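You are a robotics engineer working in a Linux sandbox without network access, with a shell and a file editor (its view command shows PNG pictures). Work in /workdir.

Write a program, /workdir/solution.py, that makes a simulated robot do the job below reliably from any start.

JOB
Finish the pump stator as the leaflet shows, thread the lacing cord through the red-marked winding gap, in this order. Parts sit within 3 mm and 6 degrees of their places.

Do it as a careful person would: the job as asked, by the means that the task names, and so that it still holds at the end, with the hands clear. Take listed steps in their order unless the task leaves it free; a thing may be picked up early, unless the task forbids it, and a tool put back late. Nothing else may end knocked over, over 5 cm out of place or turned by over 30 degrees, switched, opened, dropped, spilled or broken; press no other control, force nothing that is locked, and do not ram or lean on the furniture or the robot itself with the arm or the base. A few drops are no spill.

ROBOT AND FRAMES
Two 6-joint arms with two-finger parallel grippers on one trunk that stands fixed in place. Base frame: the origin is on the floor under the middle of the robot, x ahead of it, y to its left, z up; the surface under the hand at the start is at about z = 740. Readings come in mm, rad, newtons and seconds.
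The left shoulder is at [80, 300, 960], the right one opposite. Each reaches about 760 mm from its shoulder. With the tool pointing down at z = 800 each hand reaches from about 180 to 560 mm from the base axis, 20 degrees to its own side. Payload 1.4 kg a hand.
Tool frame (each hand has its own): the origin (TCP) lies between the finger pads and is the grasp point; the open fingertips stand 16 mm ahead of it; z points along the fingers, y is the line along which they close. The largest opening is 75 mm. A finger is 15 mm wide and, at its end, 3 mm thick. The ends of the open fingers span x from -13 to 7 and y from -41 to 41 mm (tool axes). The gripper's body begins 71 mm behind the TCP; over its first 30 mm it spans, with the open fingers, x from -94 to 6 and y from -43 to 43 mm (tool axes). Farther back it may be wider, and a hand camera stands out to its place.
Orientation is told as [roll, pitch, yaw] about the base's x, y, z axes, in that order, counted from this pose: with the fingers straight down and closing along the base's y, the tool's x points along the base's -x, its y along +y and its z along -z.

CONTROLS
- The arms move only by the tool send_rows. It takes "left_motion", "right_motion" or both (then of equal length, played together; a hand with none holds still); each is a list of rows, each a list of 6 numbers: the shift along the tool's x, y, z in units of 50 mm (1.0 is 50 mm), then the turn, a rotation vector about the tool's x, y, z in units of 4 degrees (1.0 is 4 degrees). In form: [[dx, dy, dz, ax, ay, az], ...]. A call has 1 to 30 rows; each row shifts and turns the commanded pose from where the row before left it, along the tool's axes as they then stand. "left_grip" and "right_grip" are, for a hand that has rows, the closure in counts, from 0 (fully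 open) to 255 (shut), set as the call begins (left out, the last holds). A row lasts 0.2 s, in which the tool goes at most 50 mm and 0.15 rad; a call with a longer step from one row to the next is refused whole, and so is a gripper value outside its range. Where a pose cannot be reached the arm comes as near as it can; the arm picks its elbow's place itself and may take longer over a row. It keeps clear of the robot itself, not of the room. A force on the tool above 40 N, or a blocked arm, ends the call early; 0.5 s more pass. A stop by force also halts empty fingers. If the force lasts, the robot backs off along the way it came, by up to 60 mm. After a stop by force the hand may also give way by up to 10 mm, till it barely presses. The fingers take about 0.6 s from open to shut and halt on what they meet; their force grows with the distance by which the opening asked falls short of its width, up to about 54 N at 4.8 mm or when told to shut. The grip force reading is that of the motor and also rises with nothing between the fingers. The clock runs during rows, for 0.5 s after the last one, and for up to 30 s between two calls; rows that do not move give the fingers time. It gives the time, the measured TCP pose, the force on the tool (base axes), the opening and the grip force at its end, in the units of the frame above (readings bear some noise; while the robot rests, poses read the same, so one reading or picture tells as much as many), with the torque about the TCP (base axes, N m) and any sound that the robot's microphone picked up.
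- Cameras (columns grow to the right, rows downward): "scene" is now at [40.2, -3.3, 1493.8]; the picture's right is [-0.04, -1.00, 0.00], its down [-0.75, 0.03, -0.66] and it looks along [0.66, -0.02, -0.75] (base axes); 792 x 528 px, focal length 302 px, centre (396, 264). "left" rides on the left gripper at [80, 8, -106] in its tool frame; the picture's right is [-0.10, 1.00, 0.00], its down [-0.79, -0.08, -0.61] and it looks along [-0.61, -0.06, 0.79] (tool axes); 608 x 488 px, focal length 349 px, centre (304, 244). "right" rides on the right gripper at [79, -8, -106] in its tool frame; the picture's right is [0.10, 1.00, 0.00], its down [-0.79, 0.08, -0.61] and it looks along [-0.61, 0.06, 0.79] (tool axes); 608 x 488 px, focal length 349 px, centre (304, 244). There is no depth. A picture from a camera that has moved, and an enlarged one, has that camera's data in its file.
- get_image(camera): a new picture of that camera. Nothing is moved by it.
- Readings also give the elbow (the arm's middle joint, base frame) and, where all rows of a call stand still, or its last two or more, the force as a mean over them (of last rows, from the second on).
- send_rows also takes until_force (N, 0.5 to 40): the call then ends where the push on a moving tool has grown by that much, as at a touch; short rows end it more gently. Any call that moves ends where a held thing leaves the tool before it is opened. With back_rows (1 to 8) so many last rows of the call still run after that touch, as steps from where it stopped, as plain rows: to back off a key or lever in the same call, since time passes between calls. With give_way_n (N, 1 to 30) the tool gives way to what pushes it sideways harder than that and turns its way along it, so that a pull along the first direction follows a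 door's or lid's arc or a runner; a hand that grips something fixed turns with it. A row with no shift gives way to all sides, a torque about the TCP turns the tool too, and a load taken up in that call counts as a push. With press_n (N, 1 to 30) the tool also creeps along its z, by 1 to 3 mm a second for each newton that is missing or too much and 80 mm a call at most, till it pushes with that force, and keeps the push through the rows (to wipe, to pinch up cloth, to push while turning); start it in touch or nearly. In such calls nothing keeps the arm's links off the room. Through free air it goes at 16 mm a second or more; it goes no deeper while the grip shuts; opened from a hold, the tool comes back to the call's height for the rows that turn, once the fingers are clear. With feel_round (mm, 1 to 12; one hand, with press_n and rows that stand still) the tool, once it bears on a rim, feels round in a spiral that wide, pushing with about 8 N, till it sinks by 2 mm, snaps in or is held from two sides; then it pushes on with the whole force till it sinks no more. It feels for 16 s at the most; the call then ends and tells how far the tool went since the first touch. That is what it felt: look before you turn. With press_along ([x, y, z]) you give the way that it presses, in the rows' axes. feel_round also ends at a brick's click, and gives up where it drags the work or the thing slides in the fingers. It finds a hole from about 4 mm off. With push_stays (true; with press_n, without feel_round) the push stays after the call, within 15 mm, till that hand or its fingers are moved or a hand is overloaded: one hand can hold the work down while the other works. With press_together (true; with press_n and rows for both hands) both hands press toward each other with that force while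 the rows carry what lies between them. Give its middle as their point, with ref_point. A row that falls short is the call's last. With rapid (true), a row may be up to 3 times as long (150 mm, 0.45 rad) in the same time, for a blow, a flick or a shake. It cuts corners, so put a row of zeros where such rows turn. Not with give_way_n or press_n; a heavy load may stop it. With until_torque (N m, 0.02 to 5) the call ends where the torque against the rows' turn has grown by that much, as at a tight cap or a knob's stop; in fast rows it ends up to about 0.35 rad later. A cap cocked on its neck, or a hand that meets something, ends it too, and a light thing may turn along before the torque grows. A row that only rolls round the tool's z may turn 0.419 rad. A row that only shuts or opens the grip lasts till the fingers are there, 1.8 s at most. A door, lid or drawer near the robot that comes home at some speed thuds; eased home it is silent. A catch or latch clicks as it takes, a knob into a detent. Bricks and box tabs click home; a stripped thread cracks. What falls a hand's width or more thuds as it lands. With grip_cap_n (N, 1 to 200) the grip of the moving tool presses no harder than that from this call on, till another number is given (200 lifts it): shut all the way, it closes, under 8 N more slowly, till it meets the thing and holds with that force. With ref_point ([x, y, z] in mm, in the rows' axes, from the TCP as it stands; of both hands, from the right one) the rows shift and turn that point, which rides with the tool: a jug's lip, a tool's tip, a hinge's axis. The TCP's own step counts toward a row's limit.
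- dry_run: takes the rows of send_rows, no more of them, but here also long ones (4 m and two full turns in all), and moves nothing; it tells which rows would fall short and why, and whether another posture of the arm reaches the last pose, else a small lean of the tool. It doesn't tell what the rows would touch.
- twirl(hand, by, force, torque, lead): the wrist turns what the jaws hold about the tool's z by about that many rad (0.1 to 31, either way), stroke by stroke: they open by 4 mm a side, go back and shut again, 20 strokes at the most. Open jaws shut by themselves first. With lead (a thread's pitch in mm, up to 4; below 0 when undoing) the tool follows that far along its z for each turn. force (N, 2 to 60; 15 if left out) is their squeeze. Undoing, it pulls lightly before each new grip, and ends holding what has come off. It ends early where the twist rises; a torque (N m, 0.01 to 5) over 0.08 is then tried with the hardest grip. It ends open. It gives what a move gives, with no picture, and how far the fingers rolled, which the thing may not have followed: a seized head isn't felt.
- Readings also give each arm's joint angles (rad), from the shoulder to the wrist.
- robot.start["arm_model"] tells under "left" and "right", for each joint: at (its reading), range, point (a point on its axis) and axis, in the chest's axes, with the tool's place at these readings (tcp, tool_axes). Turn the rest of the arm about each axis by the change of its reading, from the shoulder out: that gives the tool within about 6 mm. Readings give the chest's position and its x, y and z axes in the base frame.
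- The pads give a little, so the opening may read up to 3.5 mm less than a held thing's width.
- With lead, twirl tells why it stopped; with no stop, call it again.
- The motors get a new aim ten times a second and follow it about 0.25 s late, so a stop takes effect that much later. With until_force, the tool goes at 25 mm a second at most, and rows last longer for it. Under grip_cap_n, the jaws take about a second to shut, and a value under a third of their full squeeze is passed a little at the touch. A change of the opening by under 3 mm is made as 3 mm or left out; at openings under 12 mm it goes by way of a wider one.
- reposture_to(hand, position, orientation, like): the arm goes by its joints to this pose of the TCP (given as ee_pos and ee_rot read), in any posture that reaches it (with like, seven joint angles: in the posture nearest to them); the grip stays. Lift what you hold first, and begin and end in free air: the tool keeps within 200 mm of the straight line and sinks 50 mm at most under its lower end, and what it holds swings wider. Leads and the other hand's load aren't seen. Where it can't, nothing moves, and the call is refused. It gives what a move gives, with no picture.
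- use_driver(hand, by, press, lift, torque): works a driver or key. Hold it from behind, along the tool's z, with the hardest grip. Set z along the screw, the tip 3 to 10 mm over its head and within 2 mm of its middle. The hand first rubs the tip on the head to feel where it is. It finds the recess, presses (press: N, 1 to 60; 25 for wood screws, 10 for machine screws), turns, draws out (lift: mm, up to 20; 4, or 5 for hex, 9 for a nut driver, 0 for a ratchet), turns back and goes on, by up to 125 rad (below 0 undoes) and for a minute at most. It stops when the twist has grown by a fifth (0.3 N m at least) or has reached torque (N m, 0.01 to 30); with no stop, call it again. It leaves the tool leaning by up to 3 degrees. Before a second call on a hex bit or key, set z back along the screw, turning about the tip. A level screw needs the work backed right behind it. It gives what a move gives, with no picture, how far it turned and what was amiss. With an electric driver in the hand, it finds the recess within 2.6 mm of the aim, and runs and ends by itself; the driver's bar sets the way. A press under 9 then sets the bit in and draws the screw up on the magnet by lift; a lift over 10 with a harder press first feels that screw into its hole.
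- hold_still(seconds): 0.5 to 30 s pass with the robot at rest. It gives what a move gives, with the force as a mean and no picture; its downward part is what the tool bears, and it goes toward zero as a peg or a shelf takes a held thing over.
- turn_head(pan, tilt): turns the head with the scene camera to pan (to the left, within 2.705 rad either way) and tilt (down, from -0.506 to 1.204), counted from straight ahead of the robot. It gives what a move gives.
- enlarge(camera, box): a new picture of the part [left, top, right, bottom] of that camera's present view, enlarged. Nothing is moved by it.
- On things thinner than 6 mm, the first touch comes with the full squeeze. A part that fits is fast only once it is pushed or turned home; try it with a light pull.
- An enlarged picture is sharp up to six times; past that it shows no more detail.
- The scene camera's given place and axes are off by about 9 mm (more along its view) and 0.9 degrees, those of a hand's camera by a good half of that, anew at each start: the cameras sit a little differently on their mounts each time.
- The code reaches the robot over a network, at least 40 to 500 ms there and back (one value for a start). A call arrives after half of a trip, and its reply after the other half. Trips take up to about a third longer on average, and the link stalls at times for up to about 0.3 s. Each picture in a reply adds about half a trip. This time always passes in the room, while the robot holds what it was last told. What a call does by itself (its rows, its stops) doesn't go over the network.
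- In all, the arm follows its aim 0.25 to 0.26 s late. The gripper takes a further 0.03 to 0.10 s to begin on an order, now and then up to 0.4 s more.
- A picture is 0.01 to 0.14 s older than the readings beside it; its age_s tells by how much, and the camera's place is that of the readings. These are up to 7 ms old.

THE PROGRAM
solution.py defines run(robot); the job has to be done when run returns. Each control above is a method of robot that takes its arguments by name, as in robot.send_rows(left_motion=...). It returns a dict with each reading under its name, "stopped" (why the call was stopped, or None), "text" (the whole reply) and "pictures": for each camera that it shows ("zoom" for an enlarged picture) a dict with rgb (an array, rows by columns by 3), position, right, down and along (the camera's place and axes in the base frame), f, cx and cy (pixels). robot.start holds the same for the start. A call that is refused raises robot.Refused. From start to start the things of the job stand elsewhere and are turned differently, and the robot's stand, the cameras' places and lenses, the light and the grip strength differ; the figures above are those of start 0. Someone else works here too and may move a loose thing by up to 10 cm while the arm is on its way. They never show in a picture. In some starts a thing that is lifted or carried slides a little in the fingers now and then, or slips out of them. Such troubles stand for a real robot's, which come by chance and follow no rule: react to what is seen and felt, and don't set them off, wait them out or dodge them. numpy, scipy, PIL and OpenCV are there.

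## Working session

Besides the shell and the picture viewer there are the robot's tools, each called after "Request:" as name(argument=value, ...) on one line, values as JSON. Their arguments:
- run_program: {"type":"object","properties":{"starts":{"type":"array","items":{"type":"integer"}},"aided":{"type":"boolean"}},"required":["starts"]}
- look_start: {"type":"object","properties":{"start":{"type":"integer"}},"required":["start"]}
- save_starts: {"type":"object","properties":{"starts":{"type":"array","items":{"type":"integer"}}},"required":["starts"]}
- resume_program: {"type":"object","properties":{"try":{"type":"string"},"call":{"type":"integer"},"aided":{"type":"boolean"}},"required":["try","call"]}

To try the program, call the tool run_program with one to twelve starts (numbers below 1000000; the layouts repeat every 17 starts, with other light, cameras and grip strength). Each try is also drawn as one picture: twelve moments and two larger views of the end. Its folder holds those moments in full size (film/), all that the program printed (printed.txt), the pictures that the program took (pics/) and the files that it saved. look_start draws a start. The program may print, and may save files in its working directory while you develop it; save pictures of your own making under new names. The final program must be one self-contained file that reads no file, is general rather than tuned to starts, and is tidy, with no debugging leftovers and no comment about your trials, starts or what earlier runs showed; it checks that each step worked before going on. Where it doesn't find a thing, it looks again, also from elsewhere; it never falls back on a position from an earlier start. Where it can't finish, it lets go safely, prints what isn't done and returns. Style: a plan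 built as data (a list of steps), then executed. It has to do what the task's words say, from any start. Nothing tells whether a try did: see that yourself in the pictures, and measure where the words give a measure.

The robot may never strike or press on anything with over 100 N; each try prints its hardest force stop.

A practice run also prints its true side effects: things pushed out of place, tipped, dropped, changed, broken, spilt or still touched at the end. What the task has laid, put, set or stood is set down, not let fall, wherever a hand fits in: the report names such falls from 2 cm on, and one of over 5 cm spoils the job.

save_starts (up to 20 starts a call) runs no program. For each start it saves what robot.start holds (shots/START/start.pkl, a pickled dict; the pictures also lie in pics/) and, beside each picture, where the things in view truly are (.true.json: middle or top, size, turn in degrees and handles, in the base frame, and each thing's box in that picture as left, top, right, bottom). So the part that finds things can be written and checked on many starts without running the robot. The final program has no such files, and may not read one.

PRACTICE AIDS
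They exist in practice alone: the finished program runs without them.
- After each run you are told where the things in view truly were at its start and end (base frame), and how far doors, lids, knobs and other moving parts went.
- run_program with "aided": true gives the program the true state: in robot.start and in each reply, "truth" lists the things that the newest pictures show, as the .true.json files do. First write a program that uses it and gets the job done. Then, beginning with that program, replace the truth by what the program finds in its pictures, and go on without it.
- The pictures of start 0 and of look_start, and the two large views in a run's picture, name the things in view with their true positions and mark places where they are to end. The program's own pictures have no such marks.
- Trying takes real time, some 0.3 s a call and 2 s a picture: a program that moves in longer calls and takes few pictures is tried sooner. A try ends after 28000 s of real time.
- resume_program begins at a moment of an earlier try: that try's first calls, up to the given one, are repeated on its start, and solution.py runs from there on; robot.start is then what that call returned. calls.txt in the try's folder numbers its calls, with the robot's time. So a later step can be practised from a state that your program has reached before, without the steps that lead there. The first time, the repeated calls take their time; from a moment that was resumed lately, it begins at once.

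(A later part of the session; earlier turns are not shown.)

```bash
cd /workdir/dev; cat grips.py hands.py
```

```text
from eyes import *

# ---------------------------------------------------------------- choosing grips


def scarce(margin, ample, weight):
    """The cost of a margin that is less than ample."""
    return weight * max(1 / margin - 1 / ample, 0)


class Hold:
    """A way to hold a part: the tool's pose in the part's frame, the width between the pads, how much wider they come, their force."""

    def __init__(self, T, width, cost=0.0, gape=13.0, force=200):
        self.T, self.width, self.cost, self.gape, self.force = T, width, cost, gape, force

    @property
    def opening(self):
        return self.width + self.gape


def pinch(height, heading, tilt, bite):
    """The tool's pose with its fingertips bite mm beyond a part's middle line at this height."""
    return shift(Z * height) @ tool_axes(heading, tilt) @ shift(Z * (bite - Gripper.TIP))


def sheet_pinch(side, along, tilt, dip=7.0):
    """Pads on a separator's faces, coming from one side, their lowest corner dip mm under its top edge."""
    slope = np.tan(np.radians(tilt))
    behind, ahead = min(17 - along, dip * slope), min(17 + along, dip / slope, 12 * np.cos(np.radians(tilt)))
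    middle = along + (behind - ahead) / 2
    chord = shift(-X * Separator.RADIUS) @ station(side * np.degrees(middle / Separator.RADIUS), Separator.RADIUS)
    corner = shift(0, side * (along - middle), Separator.LENGTH - dip)
    return chord @ corner @ tool_axes(-90 * side, tilt) @ shift(-Gripper.FRONT, 0, -Gripper.TIP)


def rim_pinch(roll, along, tilt, heading):
    """A light hold on the curved rims of a lying separator, along which its bend keeps it stiff."""
    lying = Separator.lying(roll)
    floor = apply(lying, Separator(HERE).spots)[:, 2].min()
    tool = turn(Z, heading) @ shift(along, 0, floor + 0.4) @ tool_axes(0, tilt) @ shift(-Gripper.FRONT, 0, -Gripper.TIP)
    return Hold(inv(lying) @ tool, Separator.LENGTH, 30, force=3)


def level_pinch(kind, roll, along, tilt, dip, heading=0):
    """A hold on the sides of a lying part, the pads' lowest corner ahead of its middle and under its top by these mm."""
    height, width = np.roll(kind.HALF, roll // 90)
    tool = shift(along, 0, height - dip) @ tool_axes(heading, tilt) @ shift(-Gripper.FRONT, 0, -Gripper.TIP)
    return Hold(inv(kind.lying(roll)) @ tool, 2 * width, 10 / dip + 15 / (kind.LENGTH / 2 - abs(along)))


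@functools.lru_cache(None)
def holds_for(kind):
    if kind is Wedge:
        holds = [Hold(pinch(59, 0, tilt, 5), 9, abs(tilt - 53) / 4) for tilt in (20, 35, 44, 47, 50, 53, 56, 59, 62, 65, 80)]
        holds += [Hold(pinch(31, 0, tilt, 5), 9, 2) for tilt in (70, 90, 110)]
        holds += [Hold(pinch(height, 0, 90, 1.2), 9, 8) for height in (31, 50)]
    elif kind is Separator:
        holds = [Hold(sheet_pinch(side, along, tilt), 1, abs(tilt - 45) / 8 + abs(along) / 10)
                 for side in (-1, 1) for along in (-12, -4, 4, 11) for tilt in (26, 34, 42, 50, 58, 64, 70, 74, 78)]
        holds += [rim_pinch(roll, along, tilt, heading) for heading in (-90, 90)
                  for roll, along, tilt in ((0, 0, 0), (0, -4, 22), (0, -4, 42), (180, 6, 0), (180, -15, 22), (180, -15, 42))]
    elif kind is Bodkin:
        holds = [level_pinch(kind, roll, along, tilt, dip) for roll, dips in ((0, (2.4, 3.5, 5)), (90, (3.2, 4.2)))
                 for dip in dips for tilt in (20, 26, 32, 38, 44, 50, 56) for along in (-22, -26)]
        holds += [level_pinch(kind, roll, along, tilt, dip, heading) for roll, dip in ((0, 2.4), (90, 4))
                  for along in (0, 16) for tilt in (0, 30) for heading in (0, 180)]
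        holds += [Hold(hold.T, hold.width, hold.cost + 20, 6) for hold in holds[-16:]]
    else:
        holds = [Hold(pinch(41, 0, tilt, 5), 7.6, abs(tilt - 50) / 6) for tilt in range(35, 72, 5)]
        holds += [Hold(pinch(height, 0, 90, 3.5), 7.6, 8) for height in (8, 37)]
    return [Hold(S @ hold.T, hold.width, hold.cost, hold.gape, hold.force) for S in kind.symmetries() for hold in holds]


class Seat:
    """Where a part belongs. Lifts are counted from its pose T along out, the way by which it comes in.

    It enters at STROKE, aimed within PLAY; ENTRY deeper it is within ASTRAY of the middle, unless it has gone past.
    It is let go between LEAST and DROP, and the hand goes back by RETREAT. FORCE tells that it bears on something.
    ways are the poses, with their costs, in which it may be brought; rests are those in which it may then be found.
    The other hand's camera helps once it has been tried ALONE times.
    """

    ENTRY, ASTRAY, FORCE, RETREAT, LOOSE, ALONE = 8, 3.0, 3.5, 40, spread(0.8, 2), 0
    out, part, arm, watched, released = Z, None, None, False, np.inf

    def over(self, way, lift):
        return shift(self.out * lift) @ way

    def find(self, views):
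        """The pose in which these pictures show its part at rest, no farther out than where it was let go, or None."""
        rests = [T for T in self.rests if self.offset(T)[0] < self.released + 4]
        likely = sorted(rests, key=lambda T: -refine(self.part, views, T, self.LOOSE, (8, 4)).merit)[:8]
        fit = max((refine(self.part, views, T, self.LOOSE, (8, 5, 3, 2)) for T in likely), key=lambda fit: fit.merit)
        log("SEATED", fit.share, fit.count, twist_to(HERE, inv(self.T) @ fit.T))
        return fit.T if fit.share > 0.45 and fit.count >= 20 else None

    def remedy(self, part):
        """The way, the points and the goal of the push that sets the part right, if it needs one."""
        if self.offset(part.T)[0] > 2.8:
            return -Z, apply(part.T, level_ring(np.multiply(part.HALF, 0.7), part.LENGTH)), self.T
        return None

    def offset(self, T):
        """The lift of this pose, and how far its middle line misses the mouth's middle."""
        lift = (T[:3, 3] - self.T[:3, 3]) @ self.out
        miss = apply(T, Z * max(self.STROKE - lift, 0)) - self.T[:3, 3]
        return lift, miss - miss @ self.out * self.out


class Slot(Seat):
    kind, STROKE, LEAST, DROP, PLAY = Wedge, Wedge.LENGTH - Stator.WEDGE_REST, 27, 36, 1.0
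    ASTRAY, ALONE = 4.5, 2

    def __init__(self, angle):
        self.name, self.T = f"slot wedge at {angle:g} degrees", station(angle, Stator.SLOT, -self.STROKE)
        self.ways = [(self.T, 0)]

    def find(self, views):
        """Seen across the bore, a wedge is an even dark red in front of the striped copper; find where that ends."""
        lifts = np.arange(-6, 45, 0.5)
        face = apply(self.T, [[(-Wedge.HALF[0], y, Wedge.LENGTH + lift) for y in np.linspace(-2.6, 2.6, 13)] for lift in lifts])
        tops = []
        for view in views:
            if unit(self.T[:3, 3] + Z * self.STROKE - view.T[:3, 3]) @ self.T[:3, 0] > 0.6 and view.shows(face[:16, 6]).all():
                colour = np.log(sample(view.plain, view.project(face)[0]) + 6)
                even = (colour.mean(2).std(1) < 0.2) & ((colour[..., 0] - colour[..., 1]).mean(1) > 0.7)
                tops.append(lifts[np.argmin(even)])
        tops = [top for top in tops if top > -4]
        log("SEATED", tops)
        return self.over(self.T, max(min(tops) - 2, 0)) if tops else None


class Pocket(Seat):
    kind, STROKE, LEAST, DROP, PLAY = Separator, Stator.RING[3] - Stator.GROOVE_FLOOR, 0, 9, 1.0

    def __init__(self, angle):
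        self.name, self.T = f"phase separator at {angle:g} degrees", station(angle, Stator.GROOVE, Stator.GROOVE_FLOOR)
        self.ways = [(self.T @ turn(Y, lean), lean / 2) for lean in range(0, 25, 4)]
        self.rests = [self.T @ shift(X * foot * Stator.GROOVE_PLAY) @ turn(Y, lean)
                      for foot, lean in ((0, 0), (-1, 0), (1, 0), (-1, 5), (-1, 10), (1, -5), (1, -10))]
        self.bias = -0.45

    def remedy(self, part):
        outward, along = self.T[:3, 0], self.T[:3, 1]
        lean, aside = outward @ part.T[:3, 2], along @ (part.centre - self.T[:3, 3])
        if abs(lean) > 0.07:
            way = -outward * np.sign(lean)
            goal = shift(way * 0.75 + outward * self.bias) @ self.T
            self.bias -= 0.6 * np.sign(lean)
            return way, apply(part.T, [part.on_sheet(angle, part.LENGTH - 6) for angle in (-6, 0, 6)]), goal
        if abs(aside) > 2.3:
            rim = apply(part.T, [part.on_sheet(np.sign(along @ part.T[:3, 1] * aside) * part.SPAN, part.LENGTH - 8)])
            return unit(np.cross(rim[0], Z)) * np.sign(aside), rim, self.T
        return None


class Lead(Seat):
    STROKE, LEAST, DROP, PLAY = Stator.LEAD_TOP - Stator.COLLAR_TOP, 3, 18, 0.7

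    def __init__(self, kind):
        self.name, self.kind = f"{kind.NAME} on its lead", kind
        self.T = station(Stator.LEADS[kind.COLOUR], Stator.LEAD, Stator.COLLAR_TOP)
        self.ways = [(self.T @ turn(Z, angle), 0) for angle in range(0, 360, 15)]
        self.rests = [self.over(self.T, lift) for lift in range(0, 30, 3)]


class Gap(Seat):
    """The bodkin's place in the marked gap, with its eye at the stack's rim."""

    kind, STROKE, LEAST, DROP, PLAY = Bodkin, Bodkin.LENGTH, 6, 21, 1.5
    ASTRAY, FORCE, RETREAT, LOOSE = 3.5, 7, 17, np.r_[2.5, 2.5, 0.4, np.radians([0.5, 0.5, 4])]

    def __init__(self):
        self.name, self.out = "bodkin in the marked gap", station(Stator.GAP)[:3, 0]
        self.T = station(Stator.GAP, Stator.OUTSIDE - Bodkin.LENGTH, 6.5) @ turn(Y, 90)
        self.ways = [(self.T @ turn(Z, roll), 0) for roll in range(0, 360, 90)]
        self.aside, neck, waist = np.cross(Z, self.out), shift(self.out * Stator.SLOT), shift(self.out * 47.5)
        self.rests = [waist @ turn(Z, yaw) @ inv(waist) @ shift(-Z * drop) @ self.over(self.T, lift) @ turn(Z, roll)
                      for lift in range(-7, 27, 3) for roll, drop in ((0, 5), (90, 4), (180, 5))
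                      for yaw in (0, -4.5, 4.5, -10, 10, -17, 17, -24, 24) if abs(yaw) < 12 or lift < 9]
        # Its point may also ride on one of the wedges beside the gap.
        self.rests += [shift(self.aside * side * 5.5 + Z * 11.5) @ neck @ turn(Z, -side * yaw) @ turn(self.aside, pitch)
                       @ inv(neck) @ shift(-Z * 6.5) @ self.over(self.T, lift)
                       for side in (-1, 1) for yaw in (-4, 3, 10) for pitch in (18, 21.5) for lift in range(-3, 10, 3)]

    def remedy(self, part):
        aside = apply(part.T, Z * 8) @ self.aside
        if part.T[2, 3] > Stator.WEDGE_TOP:
            aside = 11 * np.sign(part.centre @ self.aside)
        elif abs(aside) < 6 or self.offset(part.T)[0] > 10:
            return None
        return -np.sign(aside) * self.aside, apply(part.T, part.spine(6, 15)), shift(-aside * self.aside) @ part.T


# The (arm, hold) pairs in turn, the pose that the last one leads to, the lift at which it lets go,
# and the part to begin with at its pose.
Chain = collections.namedtuple("Chain", "links way lift part start", defaults=(None, None, None))


class Planner(Eyes):
    """Finds a chain of holds, from hand to hand if need be, that takes a part into its seat."""

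    BACK_OFF, HOVER, APPROACH = 35.0, 11.0, 40.0
    HANDOVER = 25.0

    def __init__(self, robot):
        super().__init__(robot)
        self.stances, self.meetings, self.finger_gaps = {}, {}, {}

    def room_at(self, arm, T, opening, part):
        return self.clearance(arm, arm.joints_for(T), opening, (part,), False)

    def delivery_cost(self, arm, hold, seat, way, part):
        """The cost of leading a part to this pose with this hold, and the lift at which to let it go."""
        mouth = seat.over(way, seat.STROKE)
        gap = self.room_at(arm, seat.over(way, seat.DROP) @ hold.T, hold.width + 3, part)
        for lift in (0, self.HOVER) if gap > 0.3 else ():
            gap = min(gap, self.room_at(arm, seat.over(mouth, lift) @ hold.T, hold.width, part))
        unseen = hidden(mouth[None, :3, 3] + seat.out * 2, (mouth @ hold.T @ arm.mount)[:3, 3], self.stator.solid).any()
        options = [(np.inf, None)]
        for lift in np.arange(seat.DROP, seat.LEAST - 0.1, -3.0):
            T = seat.over(way, lift) @ hold.T
            gap = min(gap, self.room_at(arm, T, hold.width + 3, part)) if gap > 0.3 else gap
            if gap <= 0.3 or arm.spare(T) < 4:
                break
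            options.append((8 * unseen + (lift - seat.LEAST) / 2 + scarce(gap, 3.8, 16), lift))
        return min(options, key=lambda option: option[0])

    def pick_poses(self, tool):
        return np.array([tool, tool @ shift(-Z * self.BACK_OFF), shift(Z * 45) @ tool])

    def pick_cost(self, arm, T, hold, part):
        gap = self.room_at(arm, T @ hold.T, hold.width, part)
        for tool in self.pick_poses(T @ hold.T)[:2] if gap > 0 else ():
            gap = min(gap, self.room_at(arm, tool, hold.opening, part))
        return scarce(gap + 0.5, 6, 6) if gap > 0 else np.inf

    def handover_cost(self, giver, given, taken):
        gap = self.finger_gap(giver, given, giver.partner, taken)
        return scarce(gap, 12, 50) if gap > 3 and self.meeting(giver, given, taken) is not None else np.inf

    def finger_gap(self, giver, given, taker, taken):
        """The least gap between two hands that hold the same part, or come to it or leave it."""
        key = giver.name, given, taken
        if key not in self.finger_gaps:
            gaps = []
            for first, one, second, other in ((giver, given, taker, taken), (taker, taken, giver, given)):
                for back, opening in ((0, one.width), (0, one.opening), (self.BACK_OFF / 2, one.opening)):
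                    if min(gaps, default=1) > 0:
                        balls = first.gripper.balls(opening)[::2]
                        points = apply(inv(other.T) @ one.T @ shift(-Z * back), balls[:, :3])
                        gaps.append((second.gripper.distance(points, other.width) - balls[:, 3]).min())
            self.finger_gaps[key] = min(gaps)
        return self.finger_gaps[key]

    def meeting(self, giver, given, taken):
        """A pose of the giver's tool, low over the bench's free middle, at which the other hand can take over."""
        key = giver.name, given, taken
        if key not in self.meetings:
            self.meetings[key] = self.find_meeting(giver, given, giver.partner, taken)
        return self.meetings[key]

    def find_meeting(self, giver, given, taker, taken):
        if giver.name not in self.stances:
            middle = (giver.linkage.root[:3, 3] + taker.linkage.root[:3, 3]) / 2
            tools = np.tile(HERE, (40000, 1, 1))
            tools[:, :3, :3] = Rotation.from_quat(self.chance.normal(size=(len(tools), 4))).as_matrix()
            tools[:, :3, 3] = self.chance.uniform((-230, middle[1] - 70, 10), (-130, middle[1] + 70, 150), (len(tools), 3))
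            self.stances[giver.name] = tools[np.minimum(giver.spare(tools), giver.spare(tools @ shift(-Z * self.BACK_OFF))) > 20]
        tools = self.stances[giver.name]
        others = tools @ inv(given.T) @ taken.T
        spares = np.min([giver.spare(tools), taker.spare(others), taker.spare(others @ shift(-Z * self.BACK_OFF))], 0)
< truncated lines 274-387 >
...       near = arm.joints_for(tool @ shift(-Z * self.BACK_OFF)) + self.chance.normal(0, 0.4 * again, 6)
        unwanted = np.array([unit(part.centre - (tool @ arm.mount)[:3, 3]), part.T[:3, 2]])
        others = [arm.partner.joints] if arm.partner.held else []
        alike = 0.8 if part.racked or others else 0.4

        def cost(sights, postures):
            return np.abs(postures - near) @ (2, 2, 1, 1, 1, 0.5) + 10 * np.maximum(np.abs(sights @ unwanted.T) - alike, 0).sum(1)

        try:
            return self.vantage(arm, self.exposed(part), part, cost, (0 if others else 15, 70), (170, 240), others)
        except Unreachable:
            return arm.joints_for(tool @ shift(-Z * self.BACK_OFF))

    def make_out(self, arm, part, hold, doubt, opening, demands=(0.72, 0.62, 0.52, 0.45)):
        """Look at a part from one place after another till the best fit meets the demand; gives it with its sight line, or None."""
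        sightings = []
        for again, demand in enumerate(demands):
            self.travel(arm, self.lookout(arm, part, part.T @ hold.T, again > 0), opening)
            fit = self.look_at(arm, part, np.diag(doubt ** 2) * (3 if again else 1), 24 if again else 8)
            sightings.append((fit, np.r_[unit(part.centre - arm.camera[:3, 3]), 0, 0, 0]))
            best = max(sightings, key=lambda sighting: sighting[0].share)
            if best[0].share > demand:
                return best
        return None

    def close_in(self, arm, part, hold, doubt):
        """Steer a hand to just short of its hold on a part, by its own pictures."""
        sighting = self.make_out(arm, part, hold, doubt, hold.opening)
        if not sighting:
            raise Trouble(f"the {part.NAME} is not to be seen in the other hand") if arm.partner.held else Lost(part)
        fit, sight = sighting
        if part.racked and not arm.partner.held:
            family = next(family for family in self.racks if isinstance(part, family))
            self.move_rack(family, apply(fit.T, part.middle) - part.centre, part)
        part.T, doubt = fit.T, fit.covariance + 3 * self.DRIFT
        self.travel(arm, arm.joints_for(part.T @ hold.T @ shift(-Z * self.BACK_OFF)))
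        self.settle(arm, part.T @ hold.T @ shift(-Z * 14), 2.5)
        fit = self.look_at(arm, part, doubt, 3, doubt + np.outer(sight, sight) * 6 ** 2)
        if fit.share > 0.4:
            part.T = fit.T

    def grasp(self, arm, part, hold, doubt):
        self.close_in(arm, part, hold, doubt)
        self.settle(arm, part.T @ hold.T, 1.2)
        astray = twist_to(HERE, inv(part.T @ hold.T) @ arm.tool)
        arm.rest(5 if hold.force > 8 else 14, opening=0, grip_cap_n=hold.force)
        log("closed", arm.opening, astray, arm.force)
        if not -3.5 < arm.opening - hold.width < 2 or arm.opening < min(hold.width - 2, 0.7):
            self.back_off(arm, hold.opening)
            raise Trouble(f"the fingers missed the {part.NAME}")
        arm.keep(part, Hold(hold.T @ nudged(HERE, astray * (1, 0, 1, 0, 1, 0)), hold.width))

    def back_off(self, arm, opening):
        arm.held = None
        arm.rest(4, opening=opening)
        arm.glide(arm.aim @ shift(-Z * (self.BACK_OFF + 10)))

    def move_rack(self, family, way, without):
        """Where one part of a rack proves to stand elsewhere, so does the rest of that rack."""
        way = way * (1, 1, 0)
        self.racks[family] = [(middle + way, half) for middle, half in self.racks[family]]
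        for part in self.standing([without]):
            if isinstance(part, family) and part.racked and not part.seated:
                part.T = shift(way) @ part.T

    def slack(self, arm, doubt):
        """The covariance of the held part's pose for this doubt in the tool's frame."""
        lever = leverage(arm.tool, (arm.tool @ arm.in_hand)[:3, 3])
        return lever @ np.diag(doubt ** 2) @ lever.T

    def fit_held(self, arm, view, may_have_slid=True):
        """Find the held part in its own hand's picture; a fit that is too poor has no covariance."""
        part, prior = arm.held, arm.tool @ arm.expected
        self.screen(view, part)
        fit = refine(part, [view], arm.tool @ arm.in_hand, self.slack(arm, self.SNUG), (8, 5, 3, 2), prior)
        if fit.share < 0.7 and may_have_slid:
            other = locate(part, [view], prior, self.slack(arm, self.SLID), 8, 2)
            log("  wide", other.share, other.count, twist_to(HERE, inv(prior) @ other.T))
            if other.share > max(fit.share + 0.25, 0.65) and other.count > 40:
                log("SLID")
                fit = other
                arm.keep(part, Hold(inv(fit.T) @ arm.tool, arm.hold.width))
        log("held", part.NAME, fit.share, fit.count, twist_to(HERE, inv(prior) @ fit.T), view=view, items=[(part, fit.T)])
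        if fit.share < 0.3:
            return Fit(part.T)
        arm.in_hand, part.T = inv(arm.tool) @ fit.T, fit.T
        return fit

    def inspect(self, arm):
        """See how the held part sits in the fingers."""
        arm.held.T = arm.tool @ arm.in_hand
        return self.fit_held(arm, self.photo(arm, arm.held.centre, arm.held.LENGTH + 40))

    def pick(self, chain):
        """Take a part up. The opening can't tell that a sheet is held, so where that doesn't show, its place has to be empty."""
        (arm, hold), part = chain.links[0], chain.part
        doubt = np.r_[7, 7, 3.2, np.radians([2, 2, 2])] if part.racked else spread(3.5, 2)
        part.T = part.home = chain.start
        self.grasp(arm, part, hold, doubt)
        part.home, part.seated = part.T, False
        arm.glide(shift(Z * 40) @ arm.aim, 6)
        if self.inspect(arm).share < 0.6 and hold.width < 2:
            part.T = part.home
            if self.make_out(arm, part, hold, doubt, None, (0.72,)):
                arm.held = None
                raise Trouble(f"the fingers missed the {part.NAME}")
            part.T = arm.tool @ arm.in_hand

    def hand_over(self, chain):
        (giver, given), (taker, taken) = chain.links[:2]
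        part = giver.held
        self.travel(giver, giver.joints_for(self.meeting(giver, given, taken)))
        self.inspect(giver)
        if giver.hold is given:
            checkpoint(self, "meeting")
            self.grasp(taker, part, taken, spread(4, 2))
            self.back_off(giver, given.opening)
            self.inspect(taker)

    def sight_rests(self, view, trusted):
        """Make a hand camera's picture agree with the bodkin's rests, if it shows them; a trusted one tells where they are."""
        boxes = self.racks[Separator][-3:]
        origin, stray = shift(boxes[1][0]), 7 if trusted else 4
        rests = Rests([(middle - origin[:3, 3], half) for middle, half in boxes])
        view.screens = [lambda points: np.any([(np.abs(points - middle) < half - 0.3).all(1) for middle, half in self.boxes], 0)]
        fit = locate(rests, [view], origin, np.r_[stray, stray, 3, np.radians([0.5, 0.5, 1])], 12, 5)
        log("rests", fit.share, fit.count, twist_to(origin, fit.T), view=view, items=[(rests, fit.T)])
        if fit.share > 0.55 and fit.count > 60:
            way = twist_to(origin, fit.T)[:3] * (trusted, trusted, 0)
            self.move_rack(Separator, way, None)
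            view.T = shift(way) @ origin @ inv(fit.T) @ view.T

    def hovering(self, part, T):
        """The gap between a part at this pose and what it would rest on."""
        return self.gap(np.insert(apply(T, part.spots), 3, 0, 1), [part])

    def set_down(self, arm, tools):
        """Lower the held part onto the bench under the roomiest of these tool poses, and let go."""
        part = arm.held
        tools = [shift(Z * (BENCH + 15 - min(apply(T @ arm.in_hand, part.spots)[:, 2].min(), T[2, 3] - 16))) @ T for T in tools]
        tool = max(tools, key=lambda T: min(arm.spare(T), self.clearance(arm, arm.joints_for(T))))
        self.travel(arm, arm.joints_for(tool))
        self.lead(arm, HERE, shift(-Z * 25) @ tool, -Z, 4)
        part.T, part.lost = arm.tool @ arm.in_hand, True
        self.back_off(arm, arm.hold.opening)

    def put_away(self, arm):
        """Lay the held part on a free spot of the bench; one that bears on something is let go where it is."""
        if self.hovering(arm.held, arm.tool @ arm.in_hand) > 1:
            spots = itertools.product((-140, -180, -220), (0, 60, -60, 120, -120), (0, 40, -40))
            self.set_down(arm, [shift(x, y, 0) @ tool_axes(heading, 35) for x, y, heading in spots])
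        else:
            self.back_off(arm, arm.hold.opening)

    def refit_lying(self, part, view, T, camera, doubt):
        """Fit a lying part, which another camera saw at T, trying all resting poses that look the same from there."""
        centre, axis = apply(T, part.middle), T[:3, 2]
        sight = unit(centre - camera[:3, 3])
        hinge = unit(np.cross(sight, axis))
        poses = [shift(centre + sight * depth) @ headed(turn(hinge, angle)[:3, :3] @ axis) @ inv(headed(axis)) @ shift(-centre) @ T
                 for depth in np.arange(-15, 16, 3.0) for angle in range(-32, 33, 4)]
        covariance = np.diag(doubt ** 2)
        covariance[:3, :3] += np.outer(sight, sight) * 6 ** 2
        covariance[3:, 3:] += np.outer(hinge, hinge) * np.radians(10) ** 2
        lever = leverage(shift(centre), T[:3, 3])
        resting = [each for each in poses if abs(self.hovering(part, each)) < 1.9]
        return best_fit(part, [view], resting, 2.5 * doubt[0], T, lever @ covariance @ lever.T)

    def weigh(self, part, view, guesses, camera, doubt, demand):
        """The best of these rated poses, which that camera gave, after a fit to another picture that meets the demand."""
        fits = [(merit, self.refit_lying(part, view, T, camera, doubt)) for merit, T in guesses]
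        rated = [(merit + fit.merit + part.favour(view, fit.T), fit.T) for merit, fit in fits if fit.share > demand and fit.count > 20]
        rated = sorted(rated, key=lambda guess: -guess[0])[:4]
        log("study", [(round(m, 2), round(f.merit, 2), round(f.share, 2), apply(f.T, part.middle).round(1), f.T[2, :3].round(2)) for m, f in fits],
            view=view, items=[(part, rated[0][1])] if rated else [])
        if not rated:
            raise Lost(part)
        return rated

    def study(self, part, camera, strayed):
        """Find out from two sides how a lying part lies; that camera has told roughly where. One that has strayed must show clearly."""
        arm = min(self.arms, key=lambda arm: np.linalg.norm(arm.linkage.root[:3, 3] - part.centre))
        guesses, doubt = [(0, part.T @ S) for S in part.LOOKALIKES], spread(3, 3)
        for elevations, trusted in (((65, 85), True), ((25, 40), False)):
            def cost(sights, postures):
                return np.abs(postures - arm.joints).max(1) + 5 * np.abs(sights @ part.T[:3, 2])

            self.travel(arm, self.vantage(arm, self.exposed(part), part, cost, elevations, (170, 240)))
            view = self.photo(arm, part.centre, part.LENGTH + 70)
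            self.sight_rests(view, trusted)
            guesses = self.weigh(part, self.screen(view, part), guesses, camera, doubt, 0.58 if strayed and trusted else 0.35)
            part.T, camera, doubt = guesses[0][1], view.T, spread(1.2, 1.2)
        for _ in range(3):
            part.T = shift(-Z * np.clip(self.hovering(part, part.T), -1.2, 1.2)) @ part.T
        return part.T

    def find(self, part):
        """Search the bench for a lying part; one that lies nowhere may still stand in its rack."""
        part.lost = True
        for T, camera in itertools.islice(self.sightings(part), 8):
            with contextlib.suppress(Lost, Unreachable):
                part.T = self.study(type(part)(T), camera, np.hypot(*(apply(T, part.middle) - part.centre)[:2]) > 60)
                part.lost = part.racked = part.seated = False
                log_truth(part.NAME)
                return
        if not part.racked:
            raise Lost(part)
        part.T, part.lost = part.home, False

    def way_out(self, part):
        """The level way into the open for a lying part, or None if nothing stands close beside it."""
        def gap(way, distance, rise):
            return self.hovering(part, shift(way * distance + Z * rise) @ part.T)

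        ways = unit(np.cross(Z, part.T[:3, 2])) * [[1], [-1]]
        if min(gap(way, distance, 2) for way in ways for distance in range(2, 23, 2)) > 0:
            return None
        return max(ways, key=lambda way: sum(gap(way, distance, 2 + distance / 4) for distance in range(2, 29, 2)))

    def carry_out(self, chain, way):
        """Lift a part that is hemmed in and put it down in the open."""
        arm, hold = chain.links[0]
        self.pick(chain)
        self.set_down(arm, [shift(way * distance) @ chain.start @ hold.T for distance in (25, 30, 35)])

    def sweep_out(self, part, way):
        """Set one finger down behind a part that no grip fits round, and draw it along this way, bearing lightly."""
        options = []
        for side, tilt, along, height in itertools.product((-1, 1), (0, 15, 30, 45), range(-12, 13, 4), (1, 3, 5)):
            axes = headed(side * np.cross(way, Z)) @ tool_axes(0, tilt) @ shift(-Gripper.FRONT, 0, -Gripper.TIP)
            tool = shift(part.centre + part.T[:3, 2] * along + way * 7 + Z * height) @ axes
            for arm in self.arms:
                stroke = np.array([tool @ shift(-Z * self.BACK_OFF), tool, shift(way * 20) @ tool])
                spare = arm.spare(stroke).min()
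                gap = min(self.room_at(arm, T, 24, part) for T in stroke) if spare > 6 else 0
                if gap > 0.5:
                    options.append((scarce(spare, 45, 60) + scarce(gap, 3, 2) + abs(along) / 2 + tilt / 15, len(options), arm, tool))
        if not options:
            raise Trouble(f"no finger reaches the {part.NAME}")
        arm, tool = min(options)[2:]
        log("sweep", len(options), min(options)[0], arm.name, tool[:3, 2], tool[:3, 3] - part.centre)
        hold = Hold(inv(part.T) @ tool, 0, gape=24)
        self.close_in(arm, part, hold, spread(3.5, 2))
        start = part.T @ hold.T
        self.settle(arm, shift(Z * 6) @ start, 1.2)
        self.lead(arm, HERE, shift(Z * 2) @ start, -Z, 3)
        hanging = arm.lag[2]
        self.lead(arm, HERE, shift(-Z * 12) @ start, -Z, 2, 2.5)
        log("swept from", hanging, view=self.photo(arm, part.centre, 100))
        sinking = True
        for _ in range(40):
            before = arm.tool[2, 3]
            arm.glide(shift(way * 1.2 * (not sinking) + Z * (hanging - 2 - arm.lag[2])) @ arm.aim, pause=1)
            sinking = before - arm.tool[2, 3] > 0.4
            log("  sweep", twist_to(start, arm.tool)[:3], arm.lag, arm.force)
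            if twist_to(start, arm.tool)[:3] @ way > 20:
                break
        log("swept to", view=self.photo(arm, part.centre, 100))
        arm.glide(shift(Z * 45) @ arm.aim, 6)
        part.T, part.lost = shift(way * 10) @ part.T, True
```

```bash
cd /workdir/dev; sed -n 268,330p grips.py; sed -n 1,62p hands.py
```

```text
            tools[:, :3, :3] = Rotation.from_quat(self.chance.normal(size=(len(tools), 4))).as_matrix()
            tools[:, :3, 3] = self.chance.uniform((-230, middle[1] - 70, 10), (-130, middle[1] + 70, 150), (len(tools), 3))
            self.stances[giver.name] = tools[np.minimum(giver.spare(tools), giver.spare(tools @ shift(-Z * self.BACK_OFF))) > 20]
        tools = self.stances[giver.name]
        others = tools @ inv(given.T) @ taken.T
        spares = np.min([giver.spare(tools), taker.spare(others), taker.spare(others @ shift(-Z * self.BACK_OFF))], 0)
        merits = np.minimum(spares, 45) - tools[:, 2, 3] / 8
        for k in [k for k in np.argsort(-merits)[:25] if spares[k] > 14]:
            own, other = giver.joints_for(tools[k]), taker.joints_for(others[k])
            if (min(self.clearance(arm, joints, 25, carrying=False) for arm, joints in ((giver, own), (taker, other))) > 25
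                    and self.elbow_room(giver, own, other, (given.opening, taken.opening)) > 1):
                return tools[k]
        return None

    def chain(self, seat, parts, holder=None):
        """The cheapest chain into the seat, searched backward; costly checks wait till their turn comes."""
        holds = {arm: holds_for(seat.kind) + [arm.hold] * (arm is holder) for arm in self.arms}
        queue, order, settled = [], itertools.count(), set()

        def offer(cost, chain, check=None):
            if cost < np.inf:
                heapq.heappush(queue, (cost, next(order), chain, check))

        ways = np.array([way for way, _ in seat.ways])
        for arm in self.arms:
            for hold in holds[arm]:
                spares = np.min([arm.spare(seat.over(ways, lift) @ hold.T) for lift in (seat.DROP, seat.STROKE + self.APPROACH)], 0)
                for (way, cost), spare in zip(seat.ways, spares):
                    if spare > 4 and abs((way @ hold.T)[2, 1]) < 0.5:
                        offer(hold.cost + cost + scarce(spare, 45, 60), Chain([(arm, hold)], way), "delivery")
        while queue:
            cost, _, chain, check = heapq.heappop(queue)
            arm, hold = chain.links[0]
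            if check == "pick":
                offer(cost + self.pick_cost(arm, chain.start, hold, chain.part), chain)
            elif chain.part:
                log("chain", cost, [(arm.name, holds[arm].index(hold)) for arm, hold in chain.links], chain.lift)
                return chain
            elif (arm, hold) in settled:
                continue
            elif check == "delivery":
                extra, lift = self.delivery_cost(arm, hold, seat, chain.way, holder and holder.held)
                offer(cost + extra, chain._replace(lift=lift))
            elif check == "handover":
                offer(cost + self.handover_cost(arm, hold, chain.links[1][1]), chain)
            else:
                settled.add((arm, hold))
                if arm is holder and hold is holder.hold:
                    offer(cost, chain._replace(part=holder.held))
                for part in [] if holder else parts:
                    for T in part.twins():
                        spare = arm.spare(self.pick_poses(T @ hold.T)).min()
                        if spare > 6:
                            offer(cost + scarce(spare, 45, 60), chain._replace(part=part, start=T), "pick")
                for before in holds[arm.partner] if len(chain.links) < 4 else ():
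                    if before.T[:3, 2] @ hold.T[:3, 2] < 0.2:
                        offer(cost + self.HANDOVER + before.cost,
                              chain._replace(links=[(arm.partner, before)] + chain.links), "handover")
        return None
from grips import *

# ---------------------------------------------------------------- taking hold of parts


class Hands(Planner):
    DRIFT = np.diag(spread(0.8, 0.4) ** 2)
    SNUG = np.r_[1.2, 0.4, 1.2, np.radians([1, 2, 1])]
    SLID = np.r_[5, 0.4, 5, np.radians([1.5, 10, 1.5])]

    def settle(self, arm, goal, tolerance, tries=5):
        """Bring the tool to the goal by its readings, but no deeper than what it bears on."""
        moving = arm.glide(goal)
        for _ in range(tries):
            miss = twist_to(arm.tool, goal)[:3]
            log("  settle", miss, arm.force)
            miss[2] *= miss[2] > 0 or arm.force[2] < 3.5
            if not moving or np.linalg.norm(miss * (1, 1, 0.7)) < tolerance:
                break
            moving = arm.glide(shift(0.8 * miss) @ arm.aim)

    def lead(self, arm, carried, goal, way, step, force=3.5, steer=0.6):
        """Advance a pose that rides on the tool along this way to the goal; False if it bears on something first."""
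        lag = max(arm.lag @ way, 0)
        for _ in range(30):
            here = arm.tool @ carried
            miss = twist_to(here, goal)
            ahead = miss[:3] @ way
            log("  lead", ahead, miss[:3] - ahead * way, "lag", arm.lag, arm.force)
            if ahead < 1.2:
                return True
            if -arm.force @ way > force or arm.lag @ way > lag + 12:
                break
            advance = min(ahead, max(ahead / 2, 2.5), step) * way + steer * (miss[:3] - ahead * way)
            turning = steer * miss[3:] * (np.linalg.norm(miss[3:]) > np.radians(1))
            if not arm.glide(nudged(here, np.r_[advance, turning]) @ inv(here) @ arm.aim, pause=2):
                break
        return False

    def exposed(self, part):
        """Points along a part that are not sunk in a rack, the stator or a hand."""
        points = apply(part.T, part.spine(0, part.LENGTH))
        covered = self.solid_for(None, HERE, part)(points)
        return points if covered.all() else points[~covered]

    def look_at(self, arm, part, doubt, tries, wider=None):
        """Find a part in a hand's own picture, as that arm's readings place it; a poor fit is tried again with the wider doubt."""
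        stray = np.sqrt(np.diag(doubt)[:3].max())
        view = self.screen(self.photo(arm, part.centre, part.LENGTH + 25 + 5 * stray), part)
        fit = locate(part, [view], part.T, doubt, tries)
        if fit.share < 0.7 and wider is not None:
            other = locate(part, [view], part.T, wider, 8)
            log("  wide", fit.share, "->", other.share, other.count, twist_to(part.T, other.T))
            fit = other if other.share > max(fit.share + 0.15, 0.75) else fit
        log("look", arm.name, part.NAME, fit.share, fit.count, twist_to(part.T, fit.T),
            np.sqrt(np.diag(fit.covariance))[:3] if fit.count else None, view=view, items=[(part, fit.T)])
        return fit if fit.count >= 15 else Fit(part.T)

    def lookout(self, arm, part, tool, again):
        """A posture near this hold from which the part is seen from another side."""
        near = arm.joints_for(tool @ shift(-Z * self.BACK_OFF)) + self.chance.normal(0, 0.4 * again, 6)
        unwanted = np.array([unit(part.centre - (tool @ arm.mount)[:3, 3]), part.T[:3, 2]])
```

```bash
cd /workdir/dev; cat work.py job.py fake.py drive.py
```

```text
from hands import *

# ---------------------------------------------------------------- putting parts in


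class Fitter(Hands):
    def post(self, arm, tools, points, part, stay=True):
        """Send the other hand's camera to where it sees these points from the side while the arm's tool takes these poses."""
        watcher = arm.partner
        own = unit(points.mean(0) - (tools[0] @ arm.mount)[:3, 3])
        near = watcher.joints + self.chance.normal(0, 0.5 * (not stay), 6)

        def cost(sights, postures):
            return np.abs(postures - near).max(1) + 10 * np.maximum(np.abs(sights @ own) - 0.5, 0)

        others = [arm.joints_for(tool) for tool in tools] + [arm.joints]
        try:
            self.travel(watcher, self.vantage(watcher, points, part, cost, (15, 60), (220, 320), others, stay), insist=False)
        except Unreachable:
            self.park(watcher)
        else:
            if not watcher.trimmed:
                self.sight_stator(self.photo(watcher, Z * 25, 200), 12)

    def watch(self, arm, point, span, part):
        """A picture of a part from an arm's camera that the stator has set right, or None."""
        local = apply(inv(arm.camera), point)
        if not (arm.trimmed and local[2] < 510 and (np.abs(local[:2]) < local[2] * arm.lens[1] / arm.lens[0] / 2).all()):
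            return None
        view = self.photo(arm, point, span)
        self.sight_stator(view)
        return self.screen(view, part)

    def measure(self, arm, seat, span=125):
        """Set the held part's pose right by pictures of it with the stator."""
        part = arm.held
        part.T = arm.tool @ arm.in_hand
        point = (part.centre + seat.over(seat.T, seat.STROKE)[:3, 3]) / 2
        own = self.photo(arm, point, span)
        placed = self.sight_stator(own, 4 if arm.trimmed else 16)
        part.T = arm.tool @ arm.in_hand
        lever, snug = leverage(HERE, part.T[:3, 3]), self.slack(arm, self.SNUG)
        placed = self.DRIFT * (2 if arm.trimmed else 12) if placed is None else 4 * lever @ placed @ lever.T + self.DRIFT / 4
        view = seat.watched and self.watch(arm.partner, point, span, part)
        held = self.fit_held(arm, own, not view or locate(part, [view], part.T, placed + 4 * snug).share < 0.7).covariance
        if view:
            self.compare(arm, view, placed, 4 * (snug if held is None else held), seat.offset(part.T)[0] > seat.STROKE + 8)

    def compare(self, arm, view, placed, held, in_the_open):
        """Correct the hand's place and the part's place in it, with these covariances, by the other hand's picture."""
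        part = arm.held
        fit, slack = locate(part, [view], part.T, placed + held, 3), self.slack(arm, self.SLID)
        if fit.share < 0.75 and in_the_open:
            other = locate(part, [view], part.T, placed + slack, 12)
            log("  wide", fit.share, fit.merit, "->", other.share, other.merit, twist_to(part.T, other.T))
            if other.share > 0.8 and other.merit > fit.merit + 0.2:
                fit, held = other, slack
        miss = twist_to(part.T, fit.T)
        log("watched", fit.share, fit.count, miss, view=view, items=[(part, fit.T)])
        if fit.share > 0.6 and fit.count >= 20:
            arm.trim(nudged(part.T, placed @ np.linalg.solve(placed + held, miss)) @ inv(part.T))
            arm.in_hand, part.T = inv(arm.tool) @ fit.T, fit.T
            if held is slack and (np.array(apart(arm.expected, arm.in_hand)) > (3, 5)).any():
                log("SLID by watcher")
                arm.keep(part, Hold(inv(arm.in_hand), arm.hold.width))

    def enter(self, arm, seat, chain):
        """Line the held part up with the seat's mouth and lead it in; True if the pictures show it inside."""
        def lead(lift):
            self.lead(arm, arm.in_hand, seat.over(chain.way, lift), -seat.out, 3, seat.FORCE)

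        self.measure(arm, seat)
        lead(seat.STROKE + 4)
        for _ in range(6):
            self.measure(arm, seat)
            lift, miss = seat.offset(arm.held.T)
            log("AT", lift - seat.STROKE, miss)
            if np.linalg.norm(miss) < seat.PLAY:
                break
            arm.glide(shift(-0.8 * miss) @ seat.over(arm.aim, max(seat.STROKE + 5 - lift, 0)))
        checkpoint(self, "mouth")
        depth, arm.expected = min(seat.ENTRY, seat.STROKE - chain.lift), arm.in_hand
        lead(seat.STROKE - depth)
        self.measure(arm, seat)
        lift, miss = seat.offset(arm.held.T)
        log("ENTRY", lift < seat.STROKE - depth / 2 and np.linalg.norm(miss) < seat.ASTRAY, lift - seat.STROKE, miss)
        if lift > seat.STROKE - depth / 2 or np.linalg.norm(miss) > seat.ASTRAY:
            return False
        self.lead(arm, arm.in_hand, seat.over(chain.way, chain.lift), -seat.out, 7, seat.FORCE + 2.5, 0.2)
        checkpoint(self, "release")
        self.measure(arm, seat)
        seat.released = max(seat.offset(arm.held.T)[0], 0)
        log("RELEASE", seat.released < min(seat.STROKE - 0.7 * depth, chain.lift + 14), seat.offset(arm.held.T))
        return seat.released < min(seat.STROKE - 0.7 * depth, chain.lift + 14)

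    def insert(self, chain, seat):
        """Put the held part into its seat and let go; False if it has slid so that it needs another hold."""
        arm, hold = chain.links[0]
        part = arm.held
        tools = [seat.over(chain.way, lift) @ hold.T for lift in (seat.STROKE, chain.lift, seat.STROKE + self.APPROACH)]
        self.travel(arm, arm.joints_for(tools[-1]))
        points = np.vstack([apply(seat.over(chain.way, seat.STROKE + 4), part.spine(0, part.LENGTH * 0.6)),
                            apply(seat.T, part.spine(*part.SHOWN))])
        checkpoint(self, "approach")
        for attempt in range(6):
            seat.watched = attempt >= seat.ALONE
            if seat.watched:
                self.post(arm, tools, points, part, attempt % 2 == 0)
            self.measure(arm, seat, 200)
            if arm.hold is not hold:
                return False
            self.lead(arm, arm.in_hand, seat.over(chain.way, seat.STROKE + self.HOVER), -seat.out, 14, 8)
            seat.part, seat.arm, part.seated = part, arm, True
            if self.enter(arm, seat, chain):
                arm.let_go(5)
                arm.glide(seat.over(arm.aim, seat.RETREAT), 6)
                return True
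            part.seated, seat.released = False, np.inf
            arm.glide(seat.over(arm.aim, seat.STROKE + 25 - min(seat.offset(part.T)[0], seat.STROKE - seat.ENTRY)), 5)
            arm.keep(part, arm.hold)
        raise Trouble(f"the {part.NAME} would not go in")

    def look_across(self, arm, seat):
        """Take a camera to where it sees a seat across the bore."""
        way = apply(turn(Z, self.chance.uniform(-25, 25)), unit(seat.T[:3, 3] * (1, 1, 0)))
        points = apply(seat.T, seat.part.spine(*seat.part.SHOWN))
        with contextlib.suppress(Unreachable):
            self.travel(arm, self.vantage(arm, points, seat.part, lambda sights, _: -sights @ way, (25, 50), (170, 260),
                                          [arm.partner.joints]), insist=False)
            self.sight_stator(self.photo(arm, Z * 25, 200), 12)

    def examine(self, seat, lookers):
        """Find how the part has come to rest in its seat; where it doesn't show, these arms look from elsewhere in turn."""
        part = seat.part
        point = apply(seat.T, Z * np.mean(part.SHOWN))
        for looker in (None, *lookers):
            if looker:
                self.look_across(looker, seat)
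            views = [self.watch(arm, point, 130, part) for arm in self.arms if looker or seat.watched or arm is seat.arm]
            T = seat.find([view for view in views if view])
            for view in filter(None, views):
                log("examine", view.arm.name, view=view, items=[(part, seat.T if T is None else T)])
            log_truth(part.NAME)
            if T is not None:
                part.T, part.seated, part.lost = T, True, False
                return
        part.seated = False
        raise Lost(part)

    def touching(self, arm, tool, way, part, T):
        """Where the shut fingers, coming along this way toward a tool pose, first touch a part that stands at T."""
        balls, tool = arm.gripper.balls(0), shift(-way * 20) @ tool
        for _ in range(12):
            gap = min((part.distance(apply(inv(T) @ tool, balls[:, :3])) - balls[:, 3]).min(),
                      arm.gripper.distance(apply(inv(tool) @ T, part.spots), 0).min())
            if gap < 0.2:
                break
            tool = shift(way * gap) @ tool
        return tool

    def fingering(self, part, way, points, goal):
        """An arm and the two ends of a stroke of its shut fingers that pushes the part to the goal, near one of the points."""
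        tools = []
        for heading, tilt, roll in itertools.product(range(0, 360, 15), range(0, 80, 8), range(-90, 91, 30)):
            axes = tool_axes(heading, tilt) @ turn(Z, roll)
            corners = apply(axes, Gripper.SHUT_TIP)
            leading = corners @ (way - Z / 2)
            tools += [shift(point - corners[leading > leading.max() - 2].mean(0)) @ axes for point in points]
        tools, options = np.array(tools), []
        for arm in self.arms:
            spares = np.min([arm.spare(shift(by) @ tools) for by in (Z * 35 - way * 5, way * 10)], 0)
            for k in self.chance.permutation(np.flatnonzero(spares > 6))[:200]:
                if self.room_at(arm, tools[k], 0, part) > 0.5:
                    first = shift(-way * 5) @ self.touching(arm, tools[k], way, part, part.T)
                    last = self.touching(arm, tools[k], way, part, goal)
                    gap = min(self.room_at(arm, T, 0, part) for T in (shift(Z * 35) @ first, first, last))
                    spare = min(spares[k], arm.spare(last))
                    if gap > 0.5 and spare > 4:
                        cost = scarce(gap, 5, 16) + scarce(spare, 45, 60) + apart(first, tools[k])[0] / 2 + 3 * first[2, 2]
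                        options.append((cost, len(options), arm, first, last))
        if not options:
            raise Trouble(f"no finger reaches the {part.NAME}")
        log("fingering", len(options), min(options)[0], min(options)[2].name, min(options)[3][:3, 1:].T, twist_to(*min(options)[3:]))
        return min(options)[2:]

    def nudge(self, seat, way, points, goal):
        """Push a seated part along this way, near one of these points, with the shut fingertips till it would stand at the goal."""
        part = seat.part
        arm, first, last = self.fingering(part, way, points, goal)
        above = shift(Z * 35) @ first
        self.travel(arm, arm.joints_for(above), 0)
        self.post(arm, [first, last, above], self.exposed(part), part)
        for height in (35, 12, 0):
            self.settle(arm, shift(Z * height) @ first, 2.5 if height else 1.5)
            self.sight_stator(self.photo(arm, part.centre, 160), 12)
        self.lead(arm, HERE, last, way, 3, 8)
        log("nudged", twist_to(last, arm.tool), view=self.photo(arm.partner, part.centre, 100))
        arm.glide(shift(-way * 6) @ arm.aim, 3)
        arm.glide(shift(Z * 40) @ arm.aim, 6)

    def plan_for(self, seat):
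        """The chain for the part in the hand, or for the handiest one; a hemmed-in part is first brought into the open."""
        holder = self.holder
        parts = [part for part in self.parts if isinstance(part, seat.kind) and (not part.seated or holder and holder.held is part)]
        for moves in range(5):
            if all(part.lost for part in parts):
                self.find(parts[0])
            known = [part for part in parts if not part.lost]
            chain = self.chain(seat, known, holder)
            part = chain.part if chain else known[0]
            way = None if holder or part.racked or moves == 4 or chain and len(chain.links) == 1 else self.way_out(part)
            if way is None:
                break
            if chain:
                self.carry_out(chain, way)
            else:
                self.sweep_out(part, way)
        if not chain:
            raise Trouble("no grip takes it there")
        return chain

    def place(self, seat):
        for _ in range(12):
            chain = self.plan_for(seat)
            if not chain.links[0][0].held:
                self.pick(chain)
            elif len(chain.links) > 1:
                self.hand_over(chain)
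            elif self.insert(chain, seat):
                return
        raise Trouble("it keeps sliding in the fingers")

    def fit(self, seat):
        """Put a part into its seat and see that it sits right; one that was lost there is looked for there once more."""
        if seat.part and seat.part.lost and not self.holder:
            with contextlib.suppress(Lost):
                self.examine(seat, (seat.arm, seat.arm.partner))
        for _ in range(6):
            if self.holder or not (seat.part and seat.part.seated):
                self.place(seat)
                checkpoint(self, "placed")
            self.examine(seat, (seat.arm.partner, seat.arm) * 2)
            push = seat.remedy(seat.part)
            if not push:
                return
            self.nudge(seat, *push)
        raise Trouble("it won't sit right")
from lace import *

# ---------------------------------------------------------------- the job


class Job(Lacer):
    KIT = {BlueSleeve: 1, YellowSleeve: 1, RedSleeve: 1, Separator: 3, Wedge: 6}
    TRIES = 6

    def find_cameras(self):
        """Raise the arms out of the head's view, and find each hand's camera on its mount."""
        for arm in self.arms:
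            found = self.find_mount(arm)
            arm.follow(arm.swing(arm.told, self.parked(arm)))
            for roll in (0, 0.5, -0.5, 1, -1):
                if not found:
                    rolled = self.parked(arm) + (0, 0, 0, 0, 0, roll)
                    arm.follow(arm.swing(arm.told, rolled) + [rolled] * 2)
                    found = self.find_mount(arm)
            if not found:
                raise Trouble(f"the {arm.name} camera can't make out its fingers")

    def face_stator(self):
        if not self.find_stator():
            for pan, tilt in itertools.product((0, 0.35, -0.35), (0.85, 0.65)):
                self.robot.turn_head(pan=pan, tilt=tilt)
                if self.find_stator():
                    return
            raise Trouble("the stator is not to be seen")

    def find_parts(self):
        self.survey(self.KIT)
        self.parts.append(Bodkin(shift(self.racks[Separator][-3][0] + Z * 14) @ turn(Z, 90) @ Bodkin.lying()))

    def find_bodkin(self):
        self.find(next(part for part in self.parts if isinstance(part, Bodkin)))

    def clear_hands(self):
        for arm in self.arms:
            self.park(arm)

    def recover(self, trouble):
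        """Get the hands free after a step has gone wrong; a part that slipped out at its seat may have gone in."""
        if isinstance(trouble, Lost):
            trouble.part.lost = not trouble.part.seated
            for arm in self.arms:
                if arm.held is trouble.part:
                    arm.held = None
        for arm in self.arms:
            if not (arm.held and isinstance(arm.held, Bodkin) and arm.held.seated):
                self.withdraw(arm)

    def give_up(self, trouble):
        for action in (functools.partial(self.recover, trouble), lambda: self.holder and self.put_away(self.holder), self.clear_hands):
            with contextlib.suppress(Trouble, self.robot.Refused):
                action()

    def attempt(self, step):
        """Carry out a step, anew after each trouble; gives the last trouble if it could not be done."""
        trouble = None
        for _ in range(self.TRIES):
            try:
                if trouble:
                    self.recover(trouble)
                return step.action(self, *step.arguments)
            except (Trouble, ArithmeticError, LookupError, ValueError, self.robot.Refused) as error:
                trouble = error
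                log("TROUBLE", trouble, traceback.format_exc(), view=self.photo(None, np.array([-60, -60, -50.0]), 450) if hasattr(self, "head") else None)
                checkpoint(self, "trouble")
        return trouble


Step = collections.namedtuple("Step", "name action arguments", defaults=((),))


def plan(job):
    gap = Gap()
    seats = [*map(Slot, Stator.OPEN_SLOTS[::-1]), *map(Pocket, Stator.POCKETS), *map(Lead, (RedSleeve, YellowSleeve, BlueSleeve))]
    return [Step("finding the hands' cameras", Job.find_cameras),
            Step("finding the stator", Job.face_stator),
            *(Step(f"measuring the {arm.name} arm", Job.calibrate, (arm,)) for arm in job.arms),
            Step("finding the parts", Job.find_parts),
            *(Step(seat.name, Job.fit, (seat,)) for seat in seats),
            Step("finding the bodkin", Job.find_bodkin),
            Step(gap.name, Job.fit, (gap,)),
            Step("drawing the bodkin out of the gap", Job.draw_out, (gap,)),
            Step("drawing the cord through", Job.draw_through, (gap,)),
            Step("laying the bodkin down", Job.lay_down, (gap,)),
            Step("clearing the hands", Job.clear_hands)]


def run(robot):
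    job = Job(robot)
    steps = plan(job)
    for index, step in enumerate(steps):
        trouble = job.attempt(step)
        if trouble:
            job.give_up(trouble)
            print(f"Stopped because {trouble}. Not done: {'; '.join(step.name for step in steps[index:])}.")
            return
    print("The stator is finished and the cord is threaded.")
"""an offline Job for a layout, with nominal parts"""
import pickle,builtins,devlog,time
devlog.STATE['offline']=True
from job import *
class R:
    Refused=KeyError
def fake(s,quiet=True):
    if quiet: builtins.log=lambda *a,**k: LOG.append(a)
    r=R(); r.start=pickle.load(open(f'/workdir/shots/{s}/start.pkl','rb')); job=Job(r)
    S=np.array(devlog.LAY[devlog.SOF[s]])-5
    job.calibration.move_base(inv(shift(S[0],S[1],835)))
    P=lambda k,x,y:k(shift(x,y,BENCH+k.FOOT),True)
    job.parts=[P(BlueSleeve,-70,-390),P(YellowSleeve,-70,-464),P(RedSleeve,-70,-427),*[P(Separator,-70,y) for y in(-245,-293,-341)],*[P(Wedge,-49,140+36*k) for k in range(6)]]
    job.racks={f:[(np.r_[p.T[:2,3],BENCH+p.RACK/2],np.array([25,28,p.RACK/2])) for p in job.parts if isinstance(p,f)] for f in(Wedge,Separator,Sleeve)}
    job.racks[Separator]+=[(np.array([-70,-245,BENCH])+m,np.array(h)) for m,h in Separator.RACK_END]
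    for a in job.arms: a.read=job.parked(a); a.told=a.read.copy()
    return job
LOG=[]
"""development driver: runs job.plan with logging, checkpoints, step choice and resuming (see drive.json)"""
import devlog,traceback,os,json,builtins,resource
builtins.traceback=traceback
from job import *
def run(robot):
    start=os.getcwd().split('start')[-1].split('_')[0]
    conf=json.load(open('/workdir/dev/drive.json')); conf={**conf.get('all',{}),**conf.get(start,{})}
    robot=devlog.Spy(robot); devlog.STATE['limit']=conf.get('limit',7000)
    try:
        if 'resume' in conf:
            job=devlog.restore(robot,*conf['resume'],Job)
        else:
            job=Job(robot); job.steps=plan(job); job.index=0
        if 'before' in conf: exec(conf['before'])
        while job.index<len(job.steps):
            step=job.steps[job.index]
            if job.index not in conf.get('skip',[]) and job.index<conf.get('stop',99):
                log('=====',job.index,step.name,'cpu',round(__import__('time').process_time()),'MB',resource.getrusage(resource.RUSAGE_SELF).ru_maxrss//1024)
                checkpoint(job,f'step {job.index}')
                trouble=job.attempt(step)
                if trouble:
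                    log('GAVE UP',step.name,trouble); print('gave up',step.name,trouble)
                    job.give_up(trouble)
                    if job.index<5 or job.index>16 or conf.get('halt'): break
            job.index+=1
        if 'after' in conf: exec(conf['after'])
        log('end',view=job.photo(None,np.array([-40,0,-20.]),260)); log_truth('ALL')
    except Exception:
        log(traceback.format_exc()); print('exception')
```

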